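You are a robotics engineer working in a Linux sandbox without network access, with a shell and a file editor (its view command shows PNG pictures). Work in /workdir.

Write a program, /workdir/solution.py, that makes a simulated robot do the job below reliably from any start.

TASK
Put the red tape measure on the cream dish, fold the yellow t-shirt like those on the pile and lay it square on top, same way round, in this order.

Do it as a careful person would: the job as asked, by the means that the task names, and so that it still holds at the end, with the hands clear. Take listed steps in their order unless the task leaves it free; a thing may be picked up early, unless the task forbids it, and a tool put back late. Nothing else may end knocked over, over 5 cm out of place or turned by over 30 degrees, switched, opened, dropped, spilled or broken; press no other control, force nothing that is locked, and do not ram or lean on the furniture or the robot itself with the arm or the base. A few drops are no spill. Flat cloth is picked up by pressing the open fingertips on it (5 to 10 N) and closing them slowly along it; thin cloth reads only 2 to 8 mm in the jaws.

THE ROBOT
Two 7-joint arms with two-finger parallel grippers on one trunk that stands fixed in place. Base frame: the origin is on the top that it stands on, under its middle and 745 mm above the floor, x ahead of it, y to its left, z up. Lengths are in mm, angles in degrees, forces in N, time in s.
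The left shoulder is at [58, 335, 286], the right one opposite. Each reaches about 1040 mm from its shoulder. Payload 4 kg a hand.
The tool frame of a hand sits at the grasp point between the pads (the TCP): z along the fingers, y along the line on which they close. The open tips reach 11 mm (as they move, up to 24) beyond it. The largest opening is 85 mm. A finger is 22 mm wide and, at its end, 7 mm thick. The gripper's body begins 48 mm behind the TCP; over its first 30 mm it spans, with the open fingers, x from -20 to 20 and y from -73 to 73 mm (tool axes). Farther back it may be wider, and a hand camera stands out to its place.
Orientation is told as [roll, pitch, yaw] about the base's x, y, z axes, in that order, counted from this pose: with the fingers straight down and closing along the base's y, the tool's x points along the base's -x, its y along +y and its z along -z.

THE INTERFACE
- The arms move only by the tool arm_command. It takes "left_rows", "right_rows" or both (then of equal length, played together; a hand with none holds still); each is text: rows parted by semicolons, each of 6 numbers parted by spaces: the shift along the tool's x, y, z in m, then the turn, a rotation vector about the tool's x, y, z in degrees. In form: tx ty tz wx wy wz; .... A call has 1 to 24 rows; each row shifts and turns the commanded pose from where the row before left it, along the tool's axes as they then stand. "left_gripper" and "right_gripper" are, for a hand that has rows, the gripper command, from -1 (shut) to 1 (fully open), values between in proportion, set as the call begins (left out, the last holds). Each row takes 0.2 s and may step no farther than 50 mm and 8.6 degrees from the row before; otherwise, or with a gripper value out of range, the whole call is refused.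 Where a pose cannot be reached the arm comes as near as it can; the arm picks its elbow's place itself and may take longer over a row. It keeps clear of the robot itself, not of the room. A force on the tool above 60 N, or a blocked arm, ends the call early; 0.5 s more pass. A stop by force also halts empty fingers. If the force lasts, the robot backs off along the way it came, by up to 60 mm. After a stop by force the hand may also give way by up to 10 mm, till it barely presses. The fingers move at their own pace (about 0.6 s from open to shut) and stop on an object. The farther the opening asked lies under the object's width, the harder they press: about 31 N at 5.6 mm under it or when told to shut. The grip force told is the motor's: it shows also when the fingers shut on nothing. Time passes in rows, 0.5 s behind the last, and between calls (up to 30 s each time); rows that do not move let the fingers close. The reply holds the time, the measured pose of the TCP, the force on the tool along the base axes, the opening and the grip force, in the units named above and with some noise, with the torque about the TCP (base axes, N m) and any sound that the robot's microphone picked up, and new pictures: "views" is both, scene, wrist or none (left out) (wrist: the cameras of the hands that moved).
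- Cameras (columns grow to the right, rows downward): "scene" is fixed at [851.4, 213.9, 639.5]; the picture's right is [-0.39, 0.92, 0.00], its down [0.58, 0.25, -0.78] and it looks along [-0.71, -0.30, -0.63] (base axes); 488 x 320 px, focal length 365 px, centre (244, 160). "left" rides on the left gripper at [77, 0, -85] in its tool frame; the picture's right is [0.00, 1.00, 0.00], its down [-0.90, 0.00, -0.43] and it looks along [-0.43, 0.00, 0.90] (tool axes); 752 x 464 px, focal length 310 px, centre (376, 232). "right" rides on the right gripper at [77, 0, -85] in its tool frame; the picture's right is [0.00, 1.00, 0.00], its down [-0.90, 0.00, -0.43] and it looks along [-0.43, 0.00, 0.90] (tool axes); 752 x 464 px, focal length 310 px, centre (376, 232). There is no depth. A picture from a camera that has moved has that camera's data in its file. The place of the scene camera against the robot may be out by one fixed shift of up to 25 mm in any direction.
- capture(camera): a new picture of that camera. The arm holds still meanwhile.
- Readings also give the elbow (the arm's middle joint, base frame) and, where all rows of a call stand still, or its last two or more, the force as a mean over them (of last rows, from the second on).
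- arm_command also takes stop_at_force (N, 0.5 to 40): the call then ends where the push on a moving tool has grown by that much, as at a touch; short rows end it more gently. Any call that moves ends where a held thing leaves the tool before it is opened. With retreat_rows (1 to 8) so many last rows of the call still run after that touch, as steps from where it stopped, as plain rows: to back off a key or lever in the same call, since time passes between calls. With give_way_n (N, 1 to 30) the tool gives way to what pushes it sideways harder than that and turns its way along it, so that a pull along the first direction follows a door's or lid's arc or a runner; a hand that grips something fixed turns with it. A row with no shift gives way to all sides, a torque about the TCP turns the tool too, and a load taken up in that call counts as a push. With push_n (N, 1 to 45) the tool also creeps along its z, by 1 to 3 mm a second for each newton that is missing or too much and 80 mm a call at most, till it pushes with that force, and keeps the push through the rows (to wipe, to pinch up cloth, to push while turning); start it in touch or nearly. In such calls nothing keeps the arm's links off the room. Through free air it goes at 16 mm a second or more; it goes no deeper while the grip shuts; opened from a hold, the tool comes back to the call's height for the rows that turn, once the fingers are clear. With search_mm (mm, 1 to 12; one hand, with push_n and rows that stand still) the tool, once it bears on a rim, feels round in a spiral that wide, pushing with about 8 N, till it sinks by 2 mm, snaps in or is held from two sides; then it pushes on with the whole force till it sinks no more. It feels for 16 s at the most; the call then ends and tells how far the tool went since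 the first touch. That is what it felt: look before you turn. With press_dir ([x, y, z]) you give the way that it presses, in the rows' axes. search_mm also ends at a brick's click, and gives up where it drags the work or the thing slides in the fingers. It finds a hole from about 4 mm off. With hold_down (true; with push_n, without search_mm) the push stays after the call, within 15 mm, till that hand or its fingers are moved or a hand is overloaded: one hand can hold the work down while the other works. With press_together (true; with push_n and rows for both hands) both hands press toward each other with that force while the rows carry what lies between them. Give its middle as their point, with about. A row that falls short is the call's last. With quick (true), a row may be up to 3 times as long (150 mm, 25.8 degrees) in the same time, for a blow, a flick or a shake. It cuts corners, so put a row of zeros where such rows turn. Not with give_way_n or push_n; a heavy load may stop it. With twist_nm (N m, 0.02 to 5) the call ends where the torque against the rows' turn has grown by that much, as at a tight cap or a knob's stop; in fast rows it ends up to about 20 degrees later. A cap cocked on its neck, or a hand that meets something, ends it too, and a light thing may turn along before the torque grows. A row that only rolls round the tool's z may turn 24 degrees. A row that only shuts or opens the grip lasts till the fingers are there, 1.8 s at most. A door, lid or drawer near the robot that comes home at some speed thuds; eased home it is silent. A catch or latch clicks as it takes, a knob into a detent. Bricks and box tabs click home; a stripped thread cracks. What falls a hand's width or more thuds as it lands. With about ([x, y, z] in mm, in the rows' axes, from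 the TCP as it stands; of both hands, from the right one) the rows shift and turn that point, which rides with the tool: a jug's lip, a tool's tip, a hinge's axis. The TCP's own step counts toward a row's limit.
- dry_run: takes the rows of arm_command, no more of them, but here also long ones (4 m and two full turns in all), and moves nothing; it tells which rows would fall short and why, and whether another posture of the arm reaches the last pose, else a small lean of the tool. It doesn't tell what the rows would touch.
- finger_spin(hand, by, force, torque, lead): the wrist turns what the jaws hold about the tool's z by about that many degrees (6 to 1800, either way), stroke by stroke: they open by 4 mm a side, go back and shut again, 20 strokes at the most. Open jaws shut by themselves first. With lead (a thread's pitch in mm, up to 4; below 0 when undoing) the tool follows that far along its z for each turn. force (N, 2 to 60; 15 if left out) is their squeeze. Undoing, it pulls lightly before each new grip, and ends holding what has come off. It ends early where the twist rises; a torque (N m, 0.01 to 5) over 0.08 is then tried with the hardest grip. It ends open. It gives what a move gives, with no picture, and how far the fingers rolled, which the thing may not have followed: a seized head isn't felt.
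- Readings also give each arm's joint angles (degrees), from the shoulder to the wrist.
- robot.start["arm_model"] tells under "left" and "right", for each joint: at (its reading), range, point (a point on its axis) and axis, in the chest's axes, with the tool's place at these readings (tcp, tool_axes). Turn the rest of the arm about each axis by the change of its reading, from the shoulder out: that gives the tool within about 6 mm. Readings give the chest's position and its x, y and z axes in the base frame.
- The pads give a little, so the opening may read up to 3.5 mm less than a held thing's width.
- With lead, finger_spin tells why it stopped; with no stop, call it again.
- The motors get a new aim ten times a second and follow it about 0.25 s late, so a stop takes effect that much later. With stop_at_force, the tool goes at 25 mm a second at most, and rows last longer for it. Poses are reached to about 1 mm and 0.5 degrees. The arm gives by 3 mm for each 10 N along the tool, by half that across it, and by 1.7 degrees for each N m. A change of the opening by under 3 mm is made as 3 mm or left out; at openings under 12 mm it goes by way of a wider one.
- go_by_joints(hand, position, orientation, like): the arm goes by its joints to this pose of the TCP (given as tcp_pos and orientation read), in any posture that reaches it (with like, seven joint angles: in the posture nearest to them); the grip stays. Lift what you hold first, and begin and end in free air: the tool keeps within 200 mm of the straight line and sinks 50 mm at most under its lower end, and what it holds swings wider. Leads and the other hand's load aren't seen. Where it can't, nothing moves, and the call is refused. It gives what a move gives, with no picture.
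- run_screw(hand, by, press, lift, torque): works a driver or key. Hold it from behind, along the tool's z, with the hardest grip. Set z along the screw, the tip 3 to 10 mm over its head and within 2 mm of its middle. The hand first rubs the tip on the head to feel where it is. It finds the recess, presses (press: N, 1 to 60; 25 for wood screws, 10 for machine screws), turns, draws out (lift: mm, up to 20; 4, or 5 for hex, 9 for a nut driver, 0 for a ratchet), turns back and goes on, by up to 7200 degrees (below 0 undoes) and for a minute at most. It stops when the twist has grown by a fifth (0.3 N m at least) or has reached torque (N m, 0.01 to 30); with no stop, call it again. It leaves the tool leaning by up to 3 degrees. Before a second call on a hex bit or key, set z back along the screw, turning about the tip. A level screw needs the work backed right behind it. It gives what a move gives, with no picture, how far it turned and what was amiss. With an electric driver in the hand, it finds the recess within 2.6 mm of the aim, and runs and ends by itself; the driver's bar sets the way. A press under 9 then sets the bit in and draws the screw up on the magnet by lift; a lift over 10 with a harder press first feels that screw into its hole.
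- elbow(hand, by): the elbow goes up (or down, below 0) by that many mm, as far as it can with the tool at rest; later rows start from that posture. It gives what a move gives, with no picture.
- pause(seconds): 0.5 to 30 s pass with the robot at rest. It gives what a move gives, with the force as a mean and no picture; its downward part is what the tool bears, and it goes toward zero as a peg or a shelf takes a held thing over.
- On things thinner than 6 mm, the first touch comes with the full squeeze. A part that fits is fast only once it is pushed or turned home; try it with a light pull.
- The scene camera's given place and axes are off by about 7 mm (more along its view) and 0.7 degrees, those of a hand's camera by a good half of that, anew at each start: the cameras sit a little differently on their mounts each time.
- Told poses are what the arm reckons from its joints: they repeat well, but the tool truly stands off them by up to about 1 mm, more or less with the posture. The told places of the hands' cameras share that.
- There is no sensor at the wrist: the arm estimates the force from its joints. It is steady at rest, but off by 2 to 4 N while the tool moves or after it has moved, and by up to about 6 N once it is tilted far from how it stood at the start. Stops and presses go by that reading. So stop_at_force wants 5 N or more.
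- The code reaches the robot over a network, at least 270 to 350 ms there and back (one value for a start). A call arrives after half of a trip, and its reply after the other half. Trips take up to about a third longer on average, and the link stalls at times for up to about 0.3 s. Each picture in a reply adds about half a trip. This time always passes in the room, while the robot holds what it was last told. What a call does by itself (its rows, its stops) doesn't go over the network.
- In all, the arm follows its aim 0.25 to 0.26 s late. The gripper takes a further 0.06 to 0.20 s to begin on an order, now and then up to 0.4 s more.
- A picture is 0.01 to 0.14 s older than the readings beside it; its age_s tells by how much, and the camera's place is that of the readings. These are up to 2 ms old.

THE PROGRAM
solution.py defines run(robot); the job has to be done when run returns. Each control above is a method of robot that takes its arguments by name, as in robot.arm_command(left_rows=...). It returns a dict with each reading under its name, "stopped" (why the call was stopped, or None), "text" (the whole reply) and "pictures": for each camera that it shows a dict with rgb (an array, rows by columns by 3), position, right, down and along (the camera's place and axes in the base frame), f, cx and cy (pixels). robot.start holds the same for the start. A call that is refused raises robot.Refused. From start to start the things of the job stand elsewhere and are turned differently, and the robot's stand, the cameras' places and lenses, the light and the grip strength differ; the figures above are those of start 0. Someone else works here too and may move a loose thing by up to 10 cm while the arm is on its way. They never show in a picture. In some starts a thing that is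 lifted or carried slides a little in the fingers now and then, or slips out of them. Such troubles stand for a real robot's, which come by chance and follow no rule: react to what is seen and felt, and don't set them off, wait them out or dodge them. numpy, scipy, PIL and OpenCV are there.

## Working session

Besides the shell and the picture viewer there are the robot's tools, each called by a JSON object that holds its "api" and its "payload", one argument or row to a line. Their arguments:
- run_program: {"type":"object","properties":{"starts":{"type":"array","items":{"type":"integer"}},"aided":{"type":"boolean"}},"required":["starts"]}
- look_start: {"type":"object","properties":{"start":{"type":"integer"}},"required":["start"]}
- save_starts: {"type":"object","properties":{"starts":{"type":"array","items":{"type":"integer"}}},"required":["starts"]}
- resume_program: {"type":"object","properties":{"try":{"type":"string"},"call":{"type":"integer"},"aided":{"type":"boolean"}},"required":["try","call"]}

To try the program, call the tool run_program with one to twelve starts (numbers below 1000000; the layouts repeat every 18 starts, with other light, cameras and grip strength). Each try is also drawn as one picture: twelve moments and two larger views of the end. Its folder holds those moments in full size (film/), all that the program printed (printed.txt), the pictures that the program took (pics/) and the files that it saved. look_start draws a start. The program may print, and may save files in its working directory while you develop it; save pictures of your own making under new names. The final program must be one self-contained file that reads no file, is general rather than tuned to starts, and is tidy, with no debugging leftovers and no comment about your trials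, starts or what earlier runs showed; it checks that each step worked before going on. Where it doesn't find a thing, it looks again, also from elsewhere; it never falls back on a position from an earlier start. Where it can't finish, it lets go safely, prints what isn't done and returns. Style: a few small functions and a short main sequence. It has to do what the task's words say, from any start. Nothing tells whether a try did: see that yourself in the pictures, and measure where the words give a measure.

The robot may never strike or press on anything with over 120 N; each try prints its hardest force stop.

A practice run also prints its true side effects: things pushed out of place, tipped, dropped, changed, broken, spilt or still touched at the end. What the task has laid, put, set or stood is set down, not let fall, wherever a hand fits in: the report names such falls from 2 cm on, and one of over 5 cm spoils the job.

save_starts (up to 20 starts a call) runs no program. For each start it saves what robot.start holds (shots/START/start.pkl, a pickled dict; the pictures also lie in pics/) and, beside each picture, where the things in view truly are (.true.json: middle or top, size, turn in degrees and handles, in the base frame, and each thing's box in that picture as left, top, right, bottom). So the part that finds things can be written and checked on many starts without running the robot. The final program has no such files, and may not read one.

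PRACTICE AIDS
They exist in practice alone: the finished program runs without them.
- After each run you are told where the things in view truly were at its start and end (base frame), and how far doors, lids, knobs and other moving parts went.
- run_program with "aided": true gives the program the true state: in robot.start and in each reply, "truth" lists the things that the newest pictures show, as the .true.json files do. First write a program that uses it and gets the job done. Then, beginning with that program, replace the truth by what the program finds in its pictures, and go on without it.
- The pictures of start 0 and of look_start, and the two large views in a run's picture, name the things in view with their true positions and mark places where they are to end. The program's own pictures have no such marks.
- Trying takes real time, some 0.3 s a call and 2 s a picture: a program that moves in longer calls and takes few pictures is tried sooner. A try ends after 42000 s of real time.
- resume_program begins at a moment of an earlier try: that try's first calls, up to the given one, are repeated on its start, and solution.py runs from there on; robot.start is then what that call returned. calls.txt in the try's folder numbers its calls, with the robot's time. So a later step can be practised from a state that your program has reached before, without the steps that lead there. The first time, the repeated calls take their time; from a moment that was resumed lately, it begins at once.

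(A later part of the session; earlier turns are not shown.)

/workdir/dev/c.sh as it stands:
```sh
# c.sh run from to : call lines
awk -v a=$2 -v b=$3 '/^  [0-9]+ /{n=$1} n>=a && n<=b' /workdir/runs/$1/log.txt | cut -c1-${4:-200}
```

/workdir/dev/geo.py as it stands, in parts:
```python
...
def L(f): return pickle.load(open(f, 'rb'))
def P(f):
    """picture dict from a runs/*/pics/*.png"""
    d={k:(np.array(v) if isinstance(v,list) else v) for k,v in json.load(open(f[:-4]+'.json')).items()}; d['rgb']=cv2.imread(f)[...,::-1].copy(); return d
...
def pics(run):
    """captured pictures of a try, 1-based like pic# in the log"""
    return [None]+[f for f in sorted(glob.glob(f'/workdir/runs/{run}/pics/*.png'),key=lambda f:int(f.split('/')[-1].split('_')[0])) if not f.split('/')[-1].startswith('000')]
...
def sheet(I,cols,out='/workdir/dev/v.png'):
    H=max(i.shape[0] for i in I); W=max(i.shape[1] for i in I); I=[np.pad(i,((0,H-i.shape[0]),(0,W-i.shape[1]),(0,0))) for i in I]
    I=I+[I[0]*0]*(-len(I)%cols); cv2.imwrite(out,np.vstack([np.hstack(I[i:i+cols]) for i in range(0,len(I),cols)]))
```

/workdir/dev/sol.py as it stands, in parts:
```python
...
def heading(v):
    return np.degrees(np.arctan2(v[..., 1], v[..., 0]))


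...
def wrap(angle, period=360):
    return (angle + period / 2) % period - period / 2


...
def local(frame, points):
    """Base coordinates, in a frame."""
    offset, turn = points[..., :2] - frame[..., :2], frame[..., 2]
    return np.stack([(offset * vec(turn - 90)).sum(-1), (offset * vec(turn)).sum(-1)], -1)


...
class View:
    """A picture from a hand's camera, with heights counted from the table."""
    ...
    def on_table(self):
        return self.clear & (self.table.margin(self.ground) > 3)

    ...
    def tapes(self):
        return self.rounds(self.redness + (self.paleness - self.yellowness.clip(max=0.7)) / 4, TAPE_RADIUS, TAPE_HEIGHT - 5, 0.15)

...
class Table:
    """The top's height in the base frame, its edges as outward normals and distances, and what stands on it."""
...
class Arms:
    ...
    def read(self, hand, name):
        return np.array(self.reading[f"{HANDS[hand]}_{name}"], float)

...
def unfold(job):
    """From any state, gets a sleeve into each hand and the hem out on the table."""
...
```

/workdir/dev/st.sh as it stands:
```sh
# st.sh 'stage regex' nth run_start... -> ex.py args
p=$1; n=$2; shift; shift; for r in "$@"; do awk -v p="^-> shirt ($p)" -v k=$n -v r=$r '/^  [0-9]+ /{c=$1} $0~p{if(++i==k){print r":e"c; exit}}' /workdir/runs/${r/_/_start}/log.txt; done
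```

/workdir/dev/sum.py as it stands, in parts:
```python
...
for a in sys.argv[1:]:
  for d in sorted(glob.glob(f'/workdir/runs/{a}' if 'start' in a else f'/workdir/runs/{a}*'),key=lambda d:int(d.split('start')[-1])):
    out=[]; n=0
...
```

View /workdir/dev/v.png

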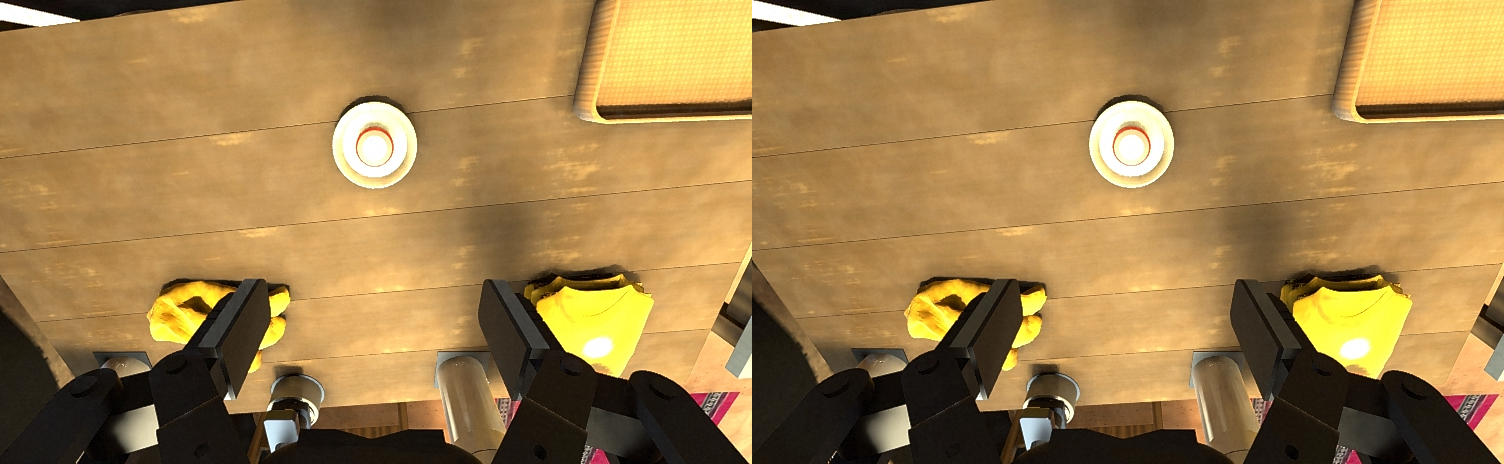

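```bash
cd /workdir/dev; cat > t14.py <<'EOF'
import sys; sys.path.insert(0,'/workdir/dev')
from sol import *
from geo import *
st=L(sorted(glob.glob('../runs/039_start71/s*.pkl'))[-1]); t=Table(); vars(t).update(st['table'])
for i,f in enumerate(pics('039_start71')):
    if not 21<i<42: continue
    v=View(P(f),int('right' in f),t); print(i,np.round(v.eye-[501,-160,0]).astype(int),[np.round(x-[501,-160]).astype(int).tolist() for x in v.tapes()],end=' | ')
EOF
python3 t14.py; R=340 python3 ex.py 5 2.1 039_79:all 039_104:all
```

```text
22 [ 77  -1 438] [] | 23 [ 78   0 438] [] | 24 [-400   59  436] [[10, -3]] | 25 [ 64  50 437] [] | 26 [-406   59  440] [[8, -3]] | 27 [ 61  53 438] [] | 28 [-405   62  437] [[9, -2]] | 29 [ 63  51 436] [] | 30 [-197  215  437] [[5, -3]] | 31 [ 57  51 437] [] | 32 [-175  441  439] [] | 33 [-174 -119  438] [] | 34 [-196 -453  437] [[2, -1]] | 35 [ 78   1 437] [] | 36 [ 71 214 439] [[1, -4]] | 37 [ 55  50 438] [] | 38 [ 94 441 440] [[2, -13]] | 39 [ 78 -14 437] [] | 40 [  95 -117  438] [] | 41 [  75 -453  438] [] | 
```

View /workdir/dev/v.png

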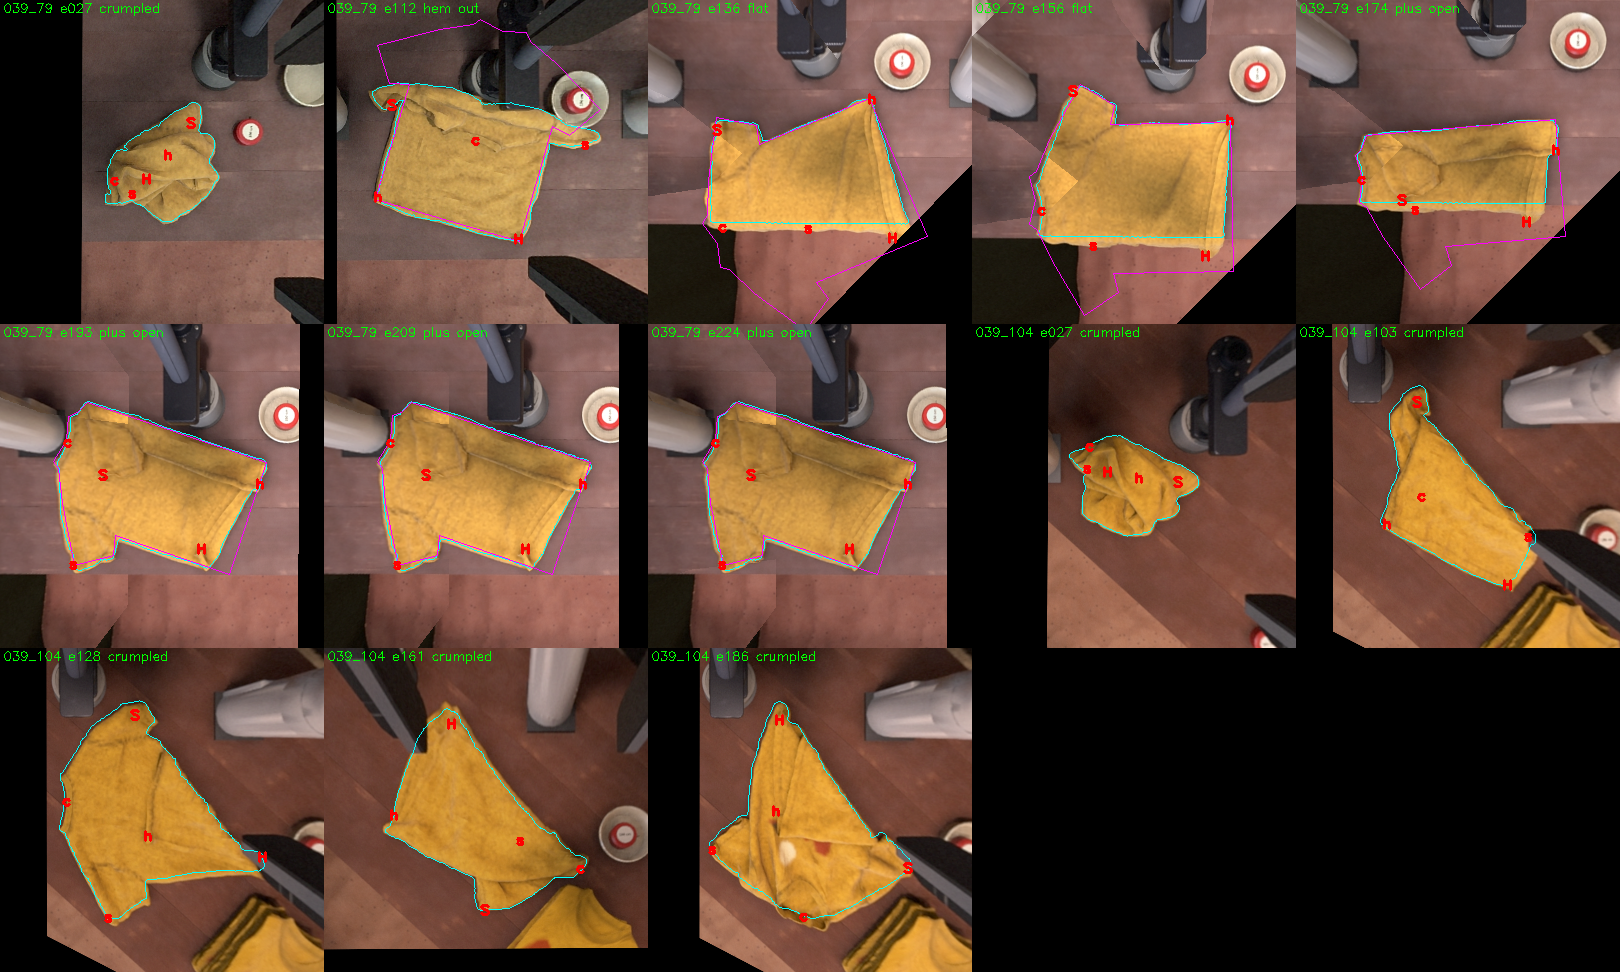

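```bash
cd /workdir/dev; bash c.sh 039_start79 194 200 200;  bash c.sh 039_start104 72 102 190; python3 - <<'EOF'
from geo import *
a=[pics('039_start79')[i] for i in (45,46)]+[pics('039_start104')[i] for i in (26,27,28,29)]
sheet([cv2.resize(cv2.imread(f),None,fx=0.7,fy=0.7,interpolation=cv2.INTER_AREA) for f in a],3)
EOF
```

```text
  194 t=468  l:[378,288,310][0,0,152] F[-2,1,0] w85.3 q[2,2,-5,21] r:[255,-68,303][0,0,-97] F[-1,1,1] w85.3 q[75,3,23,32] 
  195 t=472  l:[346,6,212][0,0,72] F[0,2,-1] w85.3 q[30,25,-26,48] r:[352,-259,213][0,0,-108] F[0,1,1] w85.3 q[54,7,45,66] 
  196 t=474 go_by_joints l:[346,6,212][0,0,72] F[0,2,1] w85.3 q[46,22,-4,58] 
  197 pic#45 right
  198 pic#46 left
Setback: no cloth under the hand
  199 t=476  r:[352,-258,218][0,0,-108] F[-1,1,0] w85.3 q[55,6,45,65] 
  200 t=478  r:[352,-258,217][0,0,-108] F[-1,2,0] w85.3 q[55,6,45,65] 
  72 pic#24 right
  73 t=187  r:[116,-7,21][2,0,-165] F[2,-2,3] w52.4 q[71,36,-13,-89] 
  74 t=188  r:[116,-6,18][2,0,-165] F[1,0,8] z18.4 w52.8 q[71,36,-13,-90] push_n 
  75 t=190  r:[118,-12,20][3,0,-165] F[0,0,10] z20.2 w39.9 q[71,36,-13,-89] push_n 
  76 t=191  r:[120,-18,22][4,0,-165] F[-1,-1,10] z21.7 w26.2 q[71,36,-13,-89] push_n 
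  77 t=192  r:[123,-29,23][5,0,-164] F[-1,-2,11] z22.6 w4.6 q[71,36,-12,-89] push_n 
  78 t=197  r:[369,183,479][-15,-12,139] F[2,-2,0] w4.2 q[49,33,-12,-102] 
  79 t=201  r:[257,-160,200][0,0,138] F[0,0,2] w4.2 q[35,2,-5,-83] 
  80 t=204  l:[368,194,209][0,0,-180] F[0,0,-1] w85.1 q[-7,14,-36,-35] 
  81 t=207 go_by_joints l:[368,195,210][0,0,-180] F[0,0,-1] w85.1 q[15,11,-10,-26] 
  82 pic#25 left
  83 t=209  l:[347,176,207][0,0,179] F[0,2,0] w85.1 q[18,10,-11,-30] 
  84 pic#26 left
  85 t=212  l:[349,172,21][2,-3,179] F[0,0,1] w52.4 q[20,36,-8,-30] 
  86 t=214  l:[349,172,18][2,-3,179] F[-1,0,8] z18.0 w52.8 q[20,36,-8,-30] push_n 
  87 t=215  l:[349,165,20][3,-3,179] F[-1,0,11] z19.6 w39.5 q[19,36,-9,-29] push_n 
  88 t=216  l:[349,159,21][4,-3,179] F[-2,0,12] z21.4 w24.3 q[19,36,-10,-29] push_n 
  89 t=218  l:[350,148,22][5,-3,179] F[-1,1,9] z22.1 w2.7 q[18,36,-11,-29] push_n 
== lay_by_sleeves call 89 t=218 real=646
-> site hem_out_need [120, 358, 309] 3.0
  90 t=223  l:[486,158,384][0,0,-141] F[-1,0,-1] w2.3 q[19,21,-4,-62] r:[238,-42,389][0,0,-141] F[0,-2,0] w4.2 q[45,4,-14,-20] 
  91 t=226  l:[523,188,388][0,0,-141] F[-1,0,-1] w2.3 q[15,24,-3,-57] r:[200,-72,388][0,0,-141] F[0,1,0] w4.2 q[45,-3,-15,-22] stop_at_force STOP stopped in row 12 (right hand): the force on
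  92 t=231  l:[378,356,25][0,-1,-141] F[-1,-3,5] w2.3 q[-8,34,-3,-36] r:[71,106,27][-1,-11,-141] F[3,-3,7] w4.2 q[72,46,-17,-50] 
  93 t=234  l:[377,356,26][0,-1,-141] F[0,-1,0] w28.5 q[-8,34,-3,-37] r:[71,107,28][-1,-11,-141] F[0,-2,4] w28.1 q[72,46,-17,-50] 
  94 t=236  l:[350,392,123][0,-1,-141] F[0,0,-1] w28.5 q[-18,17,-6,-29] r:[44,140,124][-6,-13,-140] F[-1,0,-2] w28.1 q[69,39,-22,-48] 
  95 t=239  l:[408,424,359][0,0,-165] F[0,0,-2] w85.1 q[-21,7,-7,0] r:[310,124,347][0,0,-135] F[-3,0,0] w85.1 q[52,30,-17,-22] 
  96 pic#27 right
  97 t=242  l:[418,368,354][0,0,-170] F[-1,0,0] w85.1 q[-15,7,-10,-5] r:[330,-69,352][0,1,-156] F[-1,1,2] w85.1 q[35,9,-10,-22] 
  98 t=245  l:[398,262,350][0,0,180] F[0,1,-1] w85.1 q[-5,5,-18,-13] r:[409,-424,361][0,0,165] F[-1,0,0] w85.1 q[1,6,18,2] 
  99 pic#28 left
  100 t=248  l:[291,210,348][0,0,148] F[0,0,0] w85.1 q[0,-7,-23,9] r:[415,-432,361][0,0,165] F[0,-1,1] w85.1 q[0,8,19,4] 
  101 t=252  l:[114,92,348][0,0,90] F[0,0,-1] w85.1 q[18,-13,-44,29] r:[408,-425,358][0,0,165] F[3,-1,2] w85.1 q[0,6,18,3] 
  102 t=255 go_by_joints l:[115,92,347][0,0,90] F[-1,0,1] w85.1 q[70,-9,-5,14] 
```

View /workdir/dev/v.png

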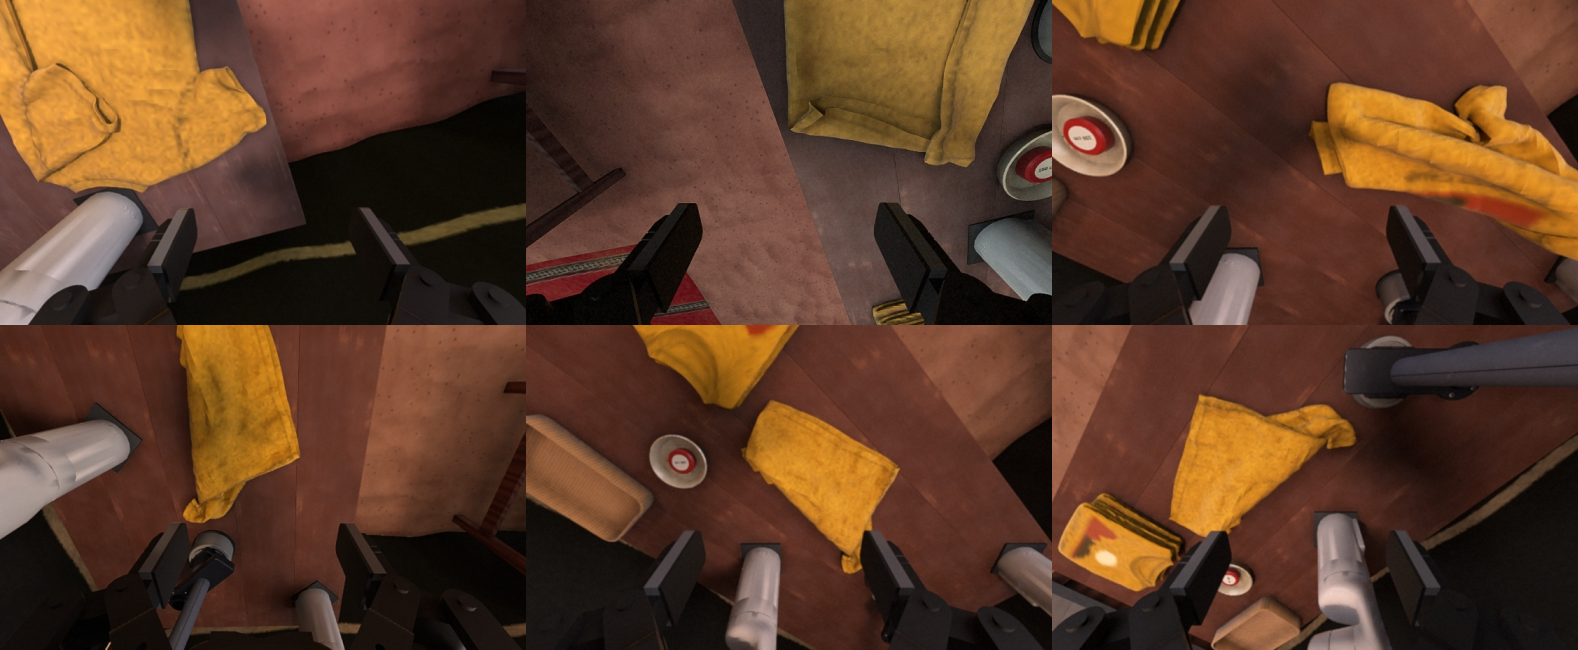

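```bash
cd /workdir/dev; cat t12.py; cat > t15.py <<'EOF'
import sys; sys.path.insert(0,'/workdir/dev')
from sol import *
from geo import *
st=L(sorted(glob.glob('../runs/039_start79/s*.pkl'))[-1]); t=Table(); vars(t).update(st['table'])
for i in (45,46):
    f=pics('039_start79')[i]; v=View(P(f),int('right' in f),t); m=v.on_table()
    print(np.percentile((v.redness+v.yellowness)[m],[5,10,20,30,40,50,70]).round(2),np.percentile(v.rgb[...,0][m],[5,10,20,30,40,50,70]).round(2))
EOF
python3 t15.py; python3 t12.py '039_*'
```

```text
# tails as the other hand saw them, in the tail's frame
import sys; sys.path.insert(0,'/workdir/dev')
from sol import *
from geo import *
I=[]
for d in sorted(f for a in sys.argv[1:] for f in glob.glob(f'/workdir/runs/{a}')):
    t=open(d+'/log.txt').read()
    if '== unfold' not in t: continue
    u=t.split('== unfold')[1]; a=u.split('== lay_by')[0]; ls=[l for l in a.split('\n') if ' t=' in l]
    k=next((i for i,l in enumerate(ls[:-1]) if 'push_n' in l and 'push_n' not in ls[i+1]),None)
    ns=[int(n) for n in re.findall(r'pic#(\d+)',a)]
    if k is None or len(ns)<2: continue
    y=lambda l:int(re.findall(r'\]\[-?\d+,-?\d+,(-?\d+)\]',l)[0]); f=np.array(eval(re.search(r'tail_need (\[.*\])',u)[1]),float)
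    st=L(sorted(glob.glob(d+'/s*unfold.pkl'))[0]); tb=Table(); vars(tb).update(st['table']); fn=pics(d.split('/')[-1])[ns[1]]; v=View(P(fn),int('right' in fn),tb)
    Y,X=np.mgrid[130:460:2.,160:-160:-2.]; g=place(f,np.dstack([X,Y])); im=np.dstack([v.sample(v.rgb[...,c],g,5) for c in (2,1,0)]); im=(255*(im/255)**.85).astype(np.uint8).copy()
    r=re.search(r'-> shirt (\w+)',u)
    cv2.putText(im,f"{d.split('start')[1]} h{f[2]:.0f} t{(y(ls[k+1])-y(ls[k])+180)%360-180} {r and r[1][:4]}",(2,12),0,0.4,(0,255,0),1); I.append(im)
sheet(I,10)
[0.33 0.38 0.42 0.49 1.11 1.22 1.27] [ 68.  85.  98. 108. 176. 197. 217.]
[0.09 0.27 0.33 0.35 0.38 0.75 1.03] [ 41.  48.  63.  74.  86.  99. 126.]
```

View /workdir/dev/v.png

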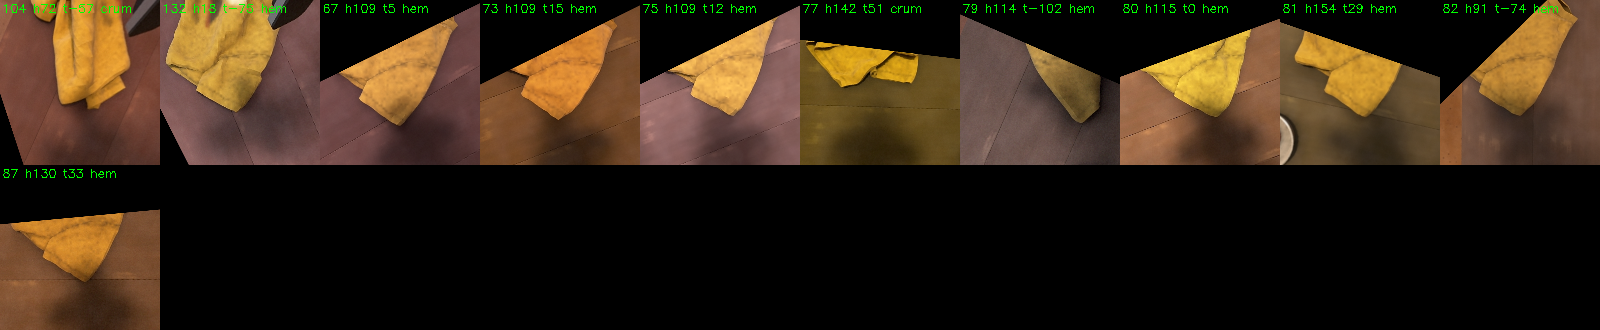

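```bash
cd /workdir/dev; python3 t12.py '033_*' '034_*' '035_*' '036_*' '037_*' '038_*'; ls ../runs/039_start104/ ../runs/039_start104/film | tr '\n' ' '
```

```text
../runs/039_start104/: calls.txt e027.pkl e103.pkl e128.pkl e161.pkl e186.pkl film film.png log.txt pics printed.txt s000_survey.pkl s054_move_tape.pkl s068_unfold.pkl s089_lay_by_sleeves.pkl s115_lay_by_sleeves.pkl s128_unfold.pkl s150_lay_by_sleeves.pkl s172_lay_by_sleeves.pkl s186_unfold.pkl solution.py  ../runs/039_start104/film: 00_0s.png 01_27s.png 02_49s.png 03_75s.png 04_103s.png 05_130s.png 06_164s.png 07_201s.png 08_252s.png 09_319s.png 10_376s.png 11_451s.png 
```

View /workdir/dev/v.png

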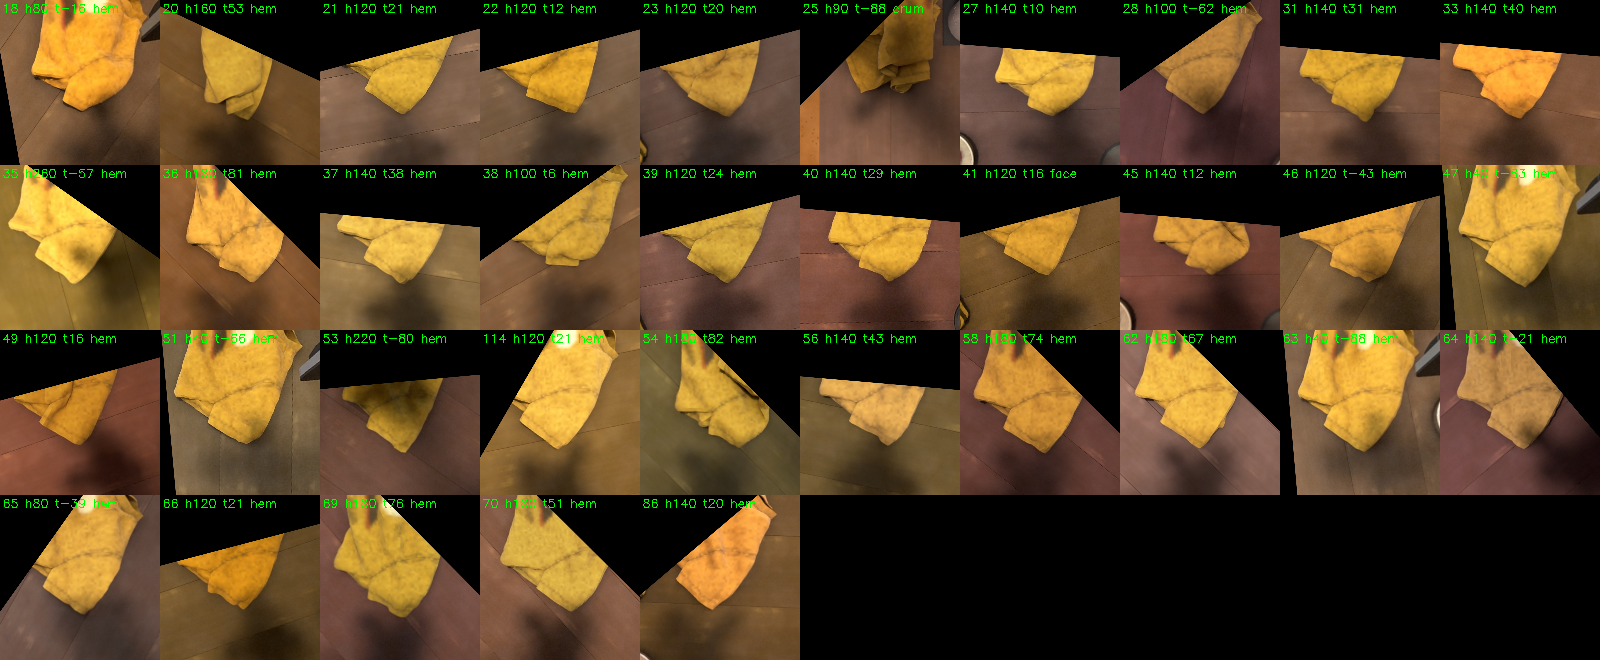

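```bash
cd /workdir/dev; cat > t16.py <<'EOF'
import sys; sys.path.insert(0,'/workdir/dev')
from sol import *
from geo import *
for d in sorted(f for a in sys.argv[1:] for f in glob.glob(f'/workdir/runs/{a}')):
    t=open(d+'/log.txt').read()
    if '== unfold' not in t: continue
    u=t.split('== unfold')[1]; a=u.split('== lay_by')[0]; ls=[l for l in a.split('\n') if ' t=' in l]
    k=next((i for i,l in enumerate(ls[:-1]) if 'push_n' in l and 'push_n' not in ls[i+1]),None)
    if k is None: continue
    g=lambda l:[np.array(eval(x)) for x in re.search(r':(\[.*?\])(\[.*?\])',l).groups()]
    st=L(sorted(glob.glob(d+'/s*unfold.pkl'))[0]); T=st['truth']['yellow t-shirt']; S=np.array(T['own_corners'][3]); f=np.array([*S[:2],heading(S-T['centre'])])
    tail=np.array(eval(re.search(r'tail_need (\[.*\])',u)[1]),float)
    p,o=g(ls[k]); p1,o1=g(ls[k+1])
    print(d.split('start')[1],int(d.split('start')[1])%18,'at',np.round(local(f,p)).astype(int),'sw%d'%wrap(o[2]-90-f[2],180),re.search(r' w\S+',ls[k])[0],'tw%d'%wrap(f[2]+o1[2]-o[2]-tail[2]),'from',np.round(local(tail,p)-local(tail,p1)).astype(int),p1,o1[:2])
EOF
python3 t16.py '039_*' '03[3-8]_start23' '03[3-8]_start41' '03[3-8]_start86' '03[3-8]_start25' '03[3-8]_start20' '03[3-8]_start54' '03[3-8]_start6?'; python3 - <<'EOF'
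from geo import *
import re
u=open('../runs/039_start77/log.txt').read().split('== unfold')[1]; ns=[int(n) for n in re.findall(r'pic#(\d+)',u)][:3]
a=[pics('039_start77')[i] for i in ns]+[pics('039_start104')[i] for i in (24,25)]+['../runs/039_start104/film/07_201s.png']
sheet([cv2.resize(cv2.imread(f),(526,325),interpolation=cv2.INTER_AREA) for f in a],3)
EOF
```

```text
20 2 at [2 8] sw9  w3.9 tw-34 from [-109  -37] [242  63 475] [-1  1]
23 5 at [-2  6] sw-10  w3.2 tw-14 from [-168  -82] [231 145 483] [-6  1]
25 7 at [4 6] sw51  w4.4 tw-27 from [-128   71] [ 245 -130  483] [1 0]
41 5 at [2 6] sw-6  w4.1 tw-18 from [-165  -82] [232 144 491] [-6  0]
54 0 at [-6  9] sw9  w2.4 tw-34 from [-109  -65] [233  51 478] [0 0]
62 8 at [-10  12] sw-2  w3.6 tw-23 from [20 33] [233  90 478] [-1  1]
63 9 at [-5  9] sw8  w3.2 tw-32 from [  15 -256] [429 145 482] [12 12]
64 10 at [0 9] sw-8  w2.5 tw-16 from [-2 17] [ 149 -131  484] [0 0]
65 11 at [-4 11] sw-9  w3.6 tw-16 from [-193 -168] [374 159 474] [-14   3]
66 12 at [-3  8] sw-7  w6.1 tw-17 from [   4 -117] [192 106 480] [-2  1]
69 15 at [-1 11] sw-5  w4.8 tw-19 from [-59  52] [192  91 472] [1 1]
86 14 at [-12   4] sw3  w2.9 tw-30 from [-353  -38] [305 263 477] [-15  17]
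104 14 at [4 7] sw16  w4.6 tw-39 from [-168 -278] [369 183 479] [-15 -12]
132 6 at [ 1 10] sw0  w5.2 tw-23 from [  21 -238] [517  54 480] [11 13]
67 13 at [1 9] sw1  w3.2 tw-26 from [-140  -82] [289 172 473] [-9  2]
73 1 at [2 5] sw-2  w5.2 tw-22 from [ -92 -128] [288 169 477] [-8  4]
75 3 at [-3  9] sw-9  w4.0 tw-15 from [-127 -136] [288 171 482] [-8  4]
77 5 at [-7  8] sw-19  w4.8 tw-5 from [-146   -8] [206 112 484] [-3  2]
79 7 at [9 6] sw63  w4.1 tw-65 from [-12  42] [147 -88 482] [0 0]
80 8 at [-2 10] sw0  w6.4 tw-25 from [-80 -27] [269 166 480] [-7  4]
81 9 at [-14   4] sw4  w3.3 tw-29 from [-96 -76] [208  83 484] [-1  0]
82 10 at [5 6] sw-3  w3.5 tw-20 from [-200 -297] [335 180 483] [-14  -5]
87 15 at [-4  6] sw-11  w6.0 tw-13 from [-138  -23] [228 134 473] [-3  4]
```

View /workdir/dev/v.png

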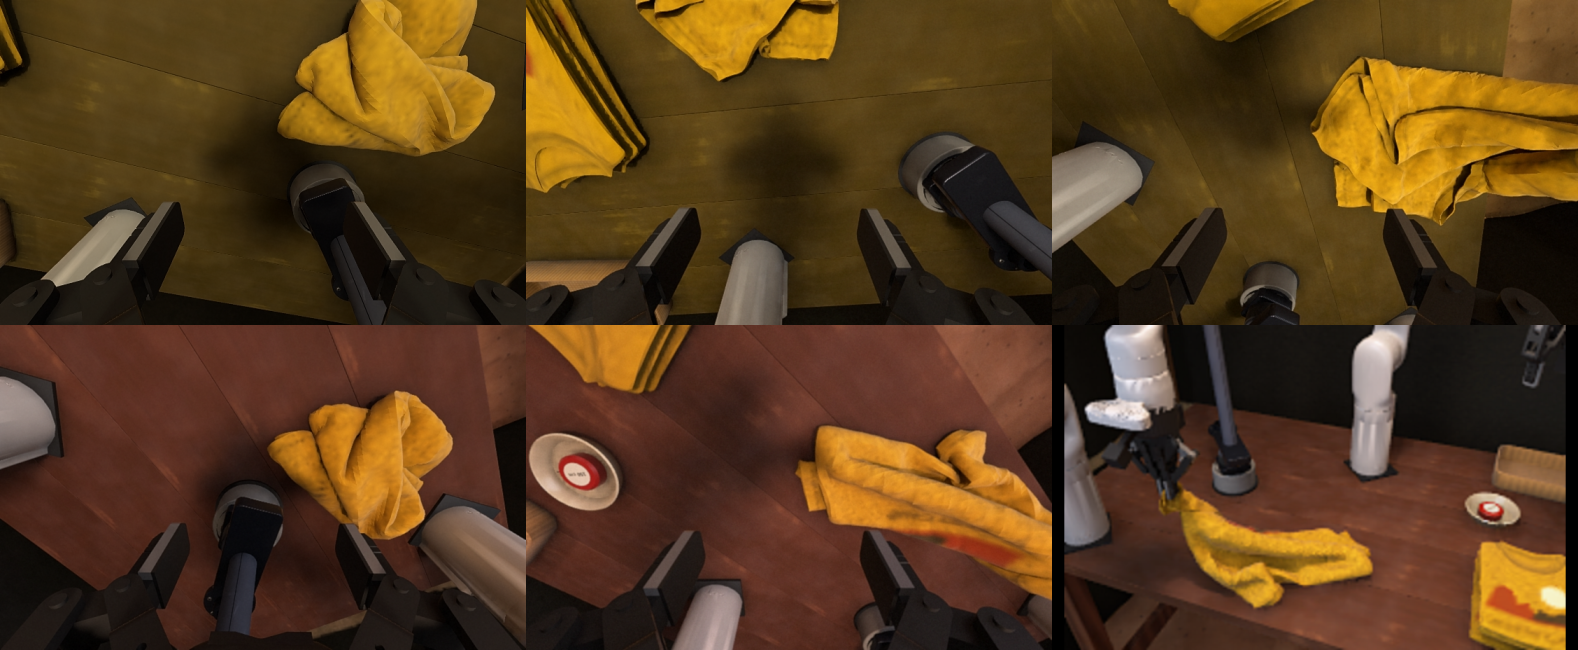

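```bash
cd /workdir/dev; cat t11.py; python3 t11.py 039; R=160 python3 ex.py 9 1.8 $(bash st.sh packet 1 039_132 039_67 039_73 039_75 039_77 039_80 039_81 039_82 039_87); cp v.png /tmp/a.png; R=250 python3 ex.py 9 2.81 $(bash st.sh strip 1 039_132 039_67 039_73 039_75 039_77 039_80 039_81 039_82 039_87); cp v.png /tmp/b.png;  R=320 python3 ex.py 9 3.6 $(bash st.sh flat 1 039_132 039_67 039_73 039_75 039_77 039_80 039_81 039_82 039_87); python3 -c "
import cv2,numpy as np
cv2.imwrite('v.png',np.vstack([cv2.imread(f)[:,:1600] for f in ('v.png','/tmp/b.png','/tmp/a.png')]))"
```

```text
# hem release spots and packet pinch spots in the packet's frame
import sys; sys.path.insert(0,'/workdir/dev')
from sol import *
from geo import *
I=lambda a:str(np.round(np.asarray(a,float)).astype(int).tolist()).replace(' ','')
for d in sorted(glob.glob(f'/workdir/runs/{sys.argv[1]}_start*')):
    txt=open(d+'/log.txt').read(); ss=sorted(glob.glob(d+'/s*_lay_on_pile.pkl'))
    if not ss: continue
    st=L(ss[0]); fr=st['shirt'][1]; hf=L(sorted(glob.glob(d+'/s*_fold_in_half.pkl'))[0]); sh=Shirt(*hf['shirt'])
    a=txt.split('== fold_in_half')[1]; b=txt.split('== lay_on_pile')[1]
    def xy(l): return np.array([[float(v) for v in m.split(',')[:2]] for m in re.findall(r'[lr]:\[([-0-9,]+)\]',l)])
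    la=[l for l in a.split('\n') if ' t=' in l]; k=max(i for i,l in enumerate(la[:14]) if 'push_n' in l)
    m=next(i for i,l in enumerate(la) if i>k and re.search(r' w2[6-9]',l))
    lb=[l for l in b.split('\n') if 'push_n' in l][:3]
    t=st['truth']['yellow t-shirt']; t0=hf['truth']['yellow t-shirt']
    print(d[-2:],txt.split('\n')[0][3:].replace(' ',''),'pulled',I(local(sh.frame,np.array(t['neck']))-local(sh.frame,np.array(t0['neck']))),'relS',I(local(sh.frame,xy(la[m]))),'strip hem pinch',I(local(sh.frame,xy(la[k]))),'| rel',I(local(fr,xy(la[m]))),'pinch',I(local(fr,xy(lb[0]))),'hem',I(local(fr,np.array(t['own_corners'][:2]))),'neck',I(local(fr,np.array(t['neck']))),'turn',I(wrap(fr[2]-sh.frame[2])))
32 [True] pulled [1,4] relS [[76,87],[-70,87]] strip hem pinch [[68,416],[-79,405]] | rel [[70,76],[-75,78]] pinch [[71,41],[-73,41]] hem [[-50,47],[39,49]] neck [-1,-3] turn 1
67 [True] pulled [-10,67] relS [[67,175],[-78,175]] strip hem pinch [[80,401],[-67,406]] | rel [[72,87],[-73,89]] pinch [[72,40],[-72,41]] hem [[-42,64],[14,67]] neck [-8,-2] turn 1
73 [True] pulled [4,44] relS [[70,137],[-75,137]] strip hem pinch [[78,403],[-70,404]] | rel [[72,84],[-73,89]] pinch [[73,39],[-71,39]] hem [[-31,56],[29,64]] neck [4,-7] turn 2
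75 [True] pulled [-3,67] relS [[67,156],[-80,156]] strip hem pinch [[80,406],[-70,407]] | rel [[73,88],[-74,87]] pinch [[72,41],[-72,40]] hem [[-45,56],[36,62]] neck [-2,4] turn 0
77 [True] pulled [1,67] relS [[70,157],[-75,157]] strip hem pinch [[81,406],[-69,400]] | rel [[72,80],[-73,92]] pinch [[73,40],[-73,40]] hem [[-33,61],[23,64]] neck [5,2] turn 4
80 [True] pulled [2,72] relS [[74,181],[-72,181]] strip hem pinch [[79,409],[-70,407]] | rel [[71,91],[-75,94]] pinch [[72,40],[-73,40]] hem [[-44,64],[40,90]] neck [1,0] turn 1
81 [True] pulled [-5,90] relS [[75,181],[-69,182]] strip hem pinch [[80,405],[-65,412]] | rel [[78,88],[-66,83]] pinch [[77,40],[-67,41]] hem [[-42,62],[52,71]] neck [-6,1] turn -2
82 [True] pulled [0,2] relS [[69,85],[-76,85]] strip hem pinch [[68,418],[-77,408]] | rel [[71,79],[-74,79]] pinch [[67,41],[-85,39]] hem [[-33,49],[25,57]] neck [5,2] turn 0
87 [True] pulled [-6,82] relS [[65,184],[-79,185]] strip hem pinch [[81,407],[-69,407]] | rel [[73,85],[-71,87]] pinch [[71,41],[-72,41]] hem [[-50,60],[36,69]] neck [-2,-8] turn 1
```

View /workdir/dev/v.png

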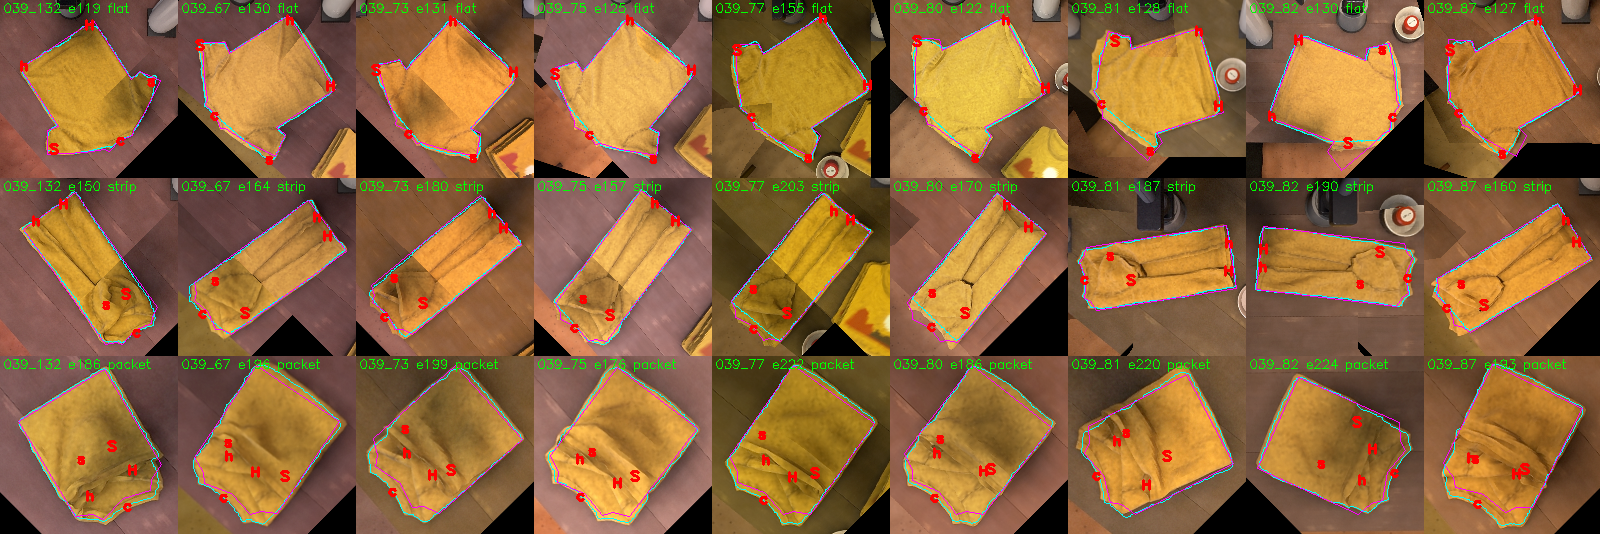

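```bash
cd /workdir/dev; for r in 033_start20 035_start38 036_start* 037_start*; do :; done; for d in $(ls -d ../runs/03[2-8]_* | awk -F_ '!s[$1]++'); do echo $d; sed -n '/^def turn_over/,/^$/p' $d/solution.py | grep -E "hang|HANG" | cut -c1-200; grep -E "^HEM_BITE|PACKET_TOP.*=" $d/solution.py | head -1; done
```

```text
../runs/032_start15
../runs/033_start15
../runs/034_start15
../runs/035_start15
../runs/036_start18
    """The path that lifts the packet by its shoulders until it hangs, and lays it on the pile from its fold on."""
    hang, angles = (LENGTH + HEM_LANDING) / 2 - PACKET_GRIP - 10, np.linspace(0, 1.57, 12)
    up = [pose(place(packet, (across, PACKET_GRIP + 0.7 * hang * (1 - np.cos(angle)))), 8 + (hang + 20) * np.sin(angle),
    down = [pose(place(pile, (-across, PACKET_GRIP + hang - (hang + 8) * np.sin(angle))), PACKET_TOP + hang * np.cos(angle) ** 1.3,
    return up + [pose(end, PACKET_TOP + hang + 20, end[3]) for end in (up[-1], down[0])] + down
HEM_LANDING, PACKET_GRIP, PACKET_TOP, END_LEAN = 50, 76, 68, 20
../runs/037_start36
    """The path that lifts the packet by its shoulders until it hangs, and lays it on the pile from its fold on."""
    hang, angles = (LENGTH + HEM_LANDING) / 2 - PACKET_GRIP - 10, np.linspace(0, 1.57, 12)
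    up = [pose(place(packet, (across, PACKET_GRIP + 0.7 * hang * (1 - np.cos(angle)))), 8 + (hang + 20) * np.sin(angle),
    down = [pose(place(pile, (-across, PACKET_GRIP + hang - (hang + 8) * np.sin(angle))), PACKET_TOP + hang * np.cos(angle) ** 1.3,
    return up + [pose(end, PACKET_TOP + hang + 20, end[3]) for end in (up[-1], down[0])] + down
HEM_BITE, HEM_LANDING, HEM_STROKE, PACKET_GRIP, PACKET_TOP, END_LEAN = 28, 50, 60, 84, 68, 25
../runs/038_start114
    """The path that lifts the packet by its shoulders until it hangs, and lays it on the pile from its fold on."""
    hang, angles = (LENGTH + HEM_LANDING) / 2 - PACKET_GRIP - 10, np.linspace(0, 1.57, 12)
    up = [pose(place(packet, (across, PACKET_GRIP + 0.7 * hang * (1 - np.cos(angle)))), 8 + (hang + 20) * np.sin(angle),
    down = [pose(place(pile, (-across, PACKET_GRIP + hang - (hang + 8) * np.sin(angle))), PACKET_TOP + hang * np.cos(angle) ** 1.3,
    return up + [pose(end, PACKET_TOP + hang + 20, end[3]) for end in (up[-1], down[0])] + down
HEM_BITE, HEM_LANDING, PACKET_GRIP, PACKET_TOP, END_LEAN = 24, 44, 78, 74, 35
```

```bash
cd /workdir/dev; cat > side.py <<'EOF'
import sys; from geo import *
I=[]
for d in sorted(f for a in sys.argv[1:] for f in glob.glob(f'/workdir/runs/{a}*')):
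    m=re.search(r'-> side pic#(\d+)',open(d+'/log.txt').read())
    if m:
        im=cv2.resize(cv2.imread(pics(d.split('/')[-1])[int(m[1])])[:400,126:626],None,fx=0.64,fy=0.64,interpolation=cv2.INTER_AREA); cv2.putText(im,d.split('start')[1],(3,12),0,0.42,(0,255,0),1); I.append(im)
sheet(I,5)
EOF
python3 side.py 039
```

```text
(no output)
```

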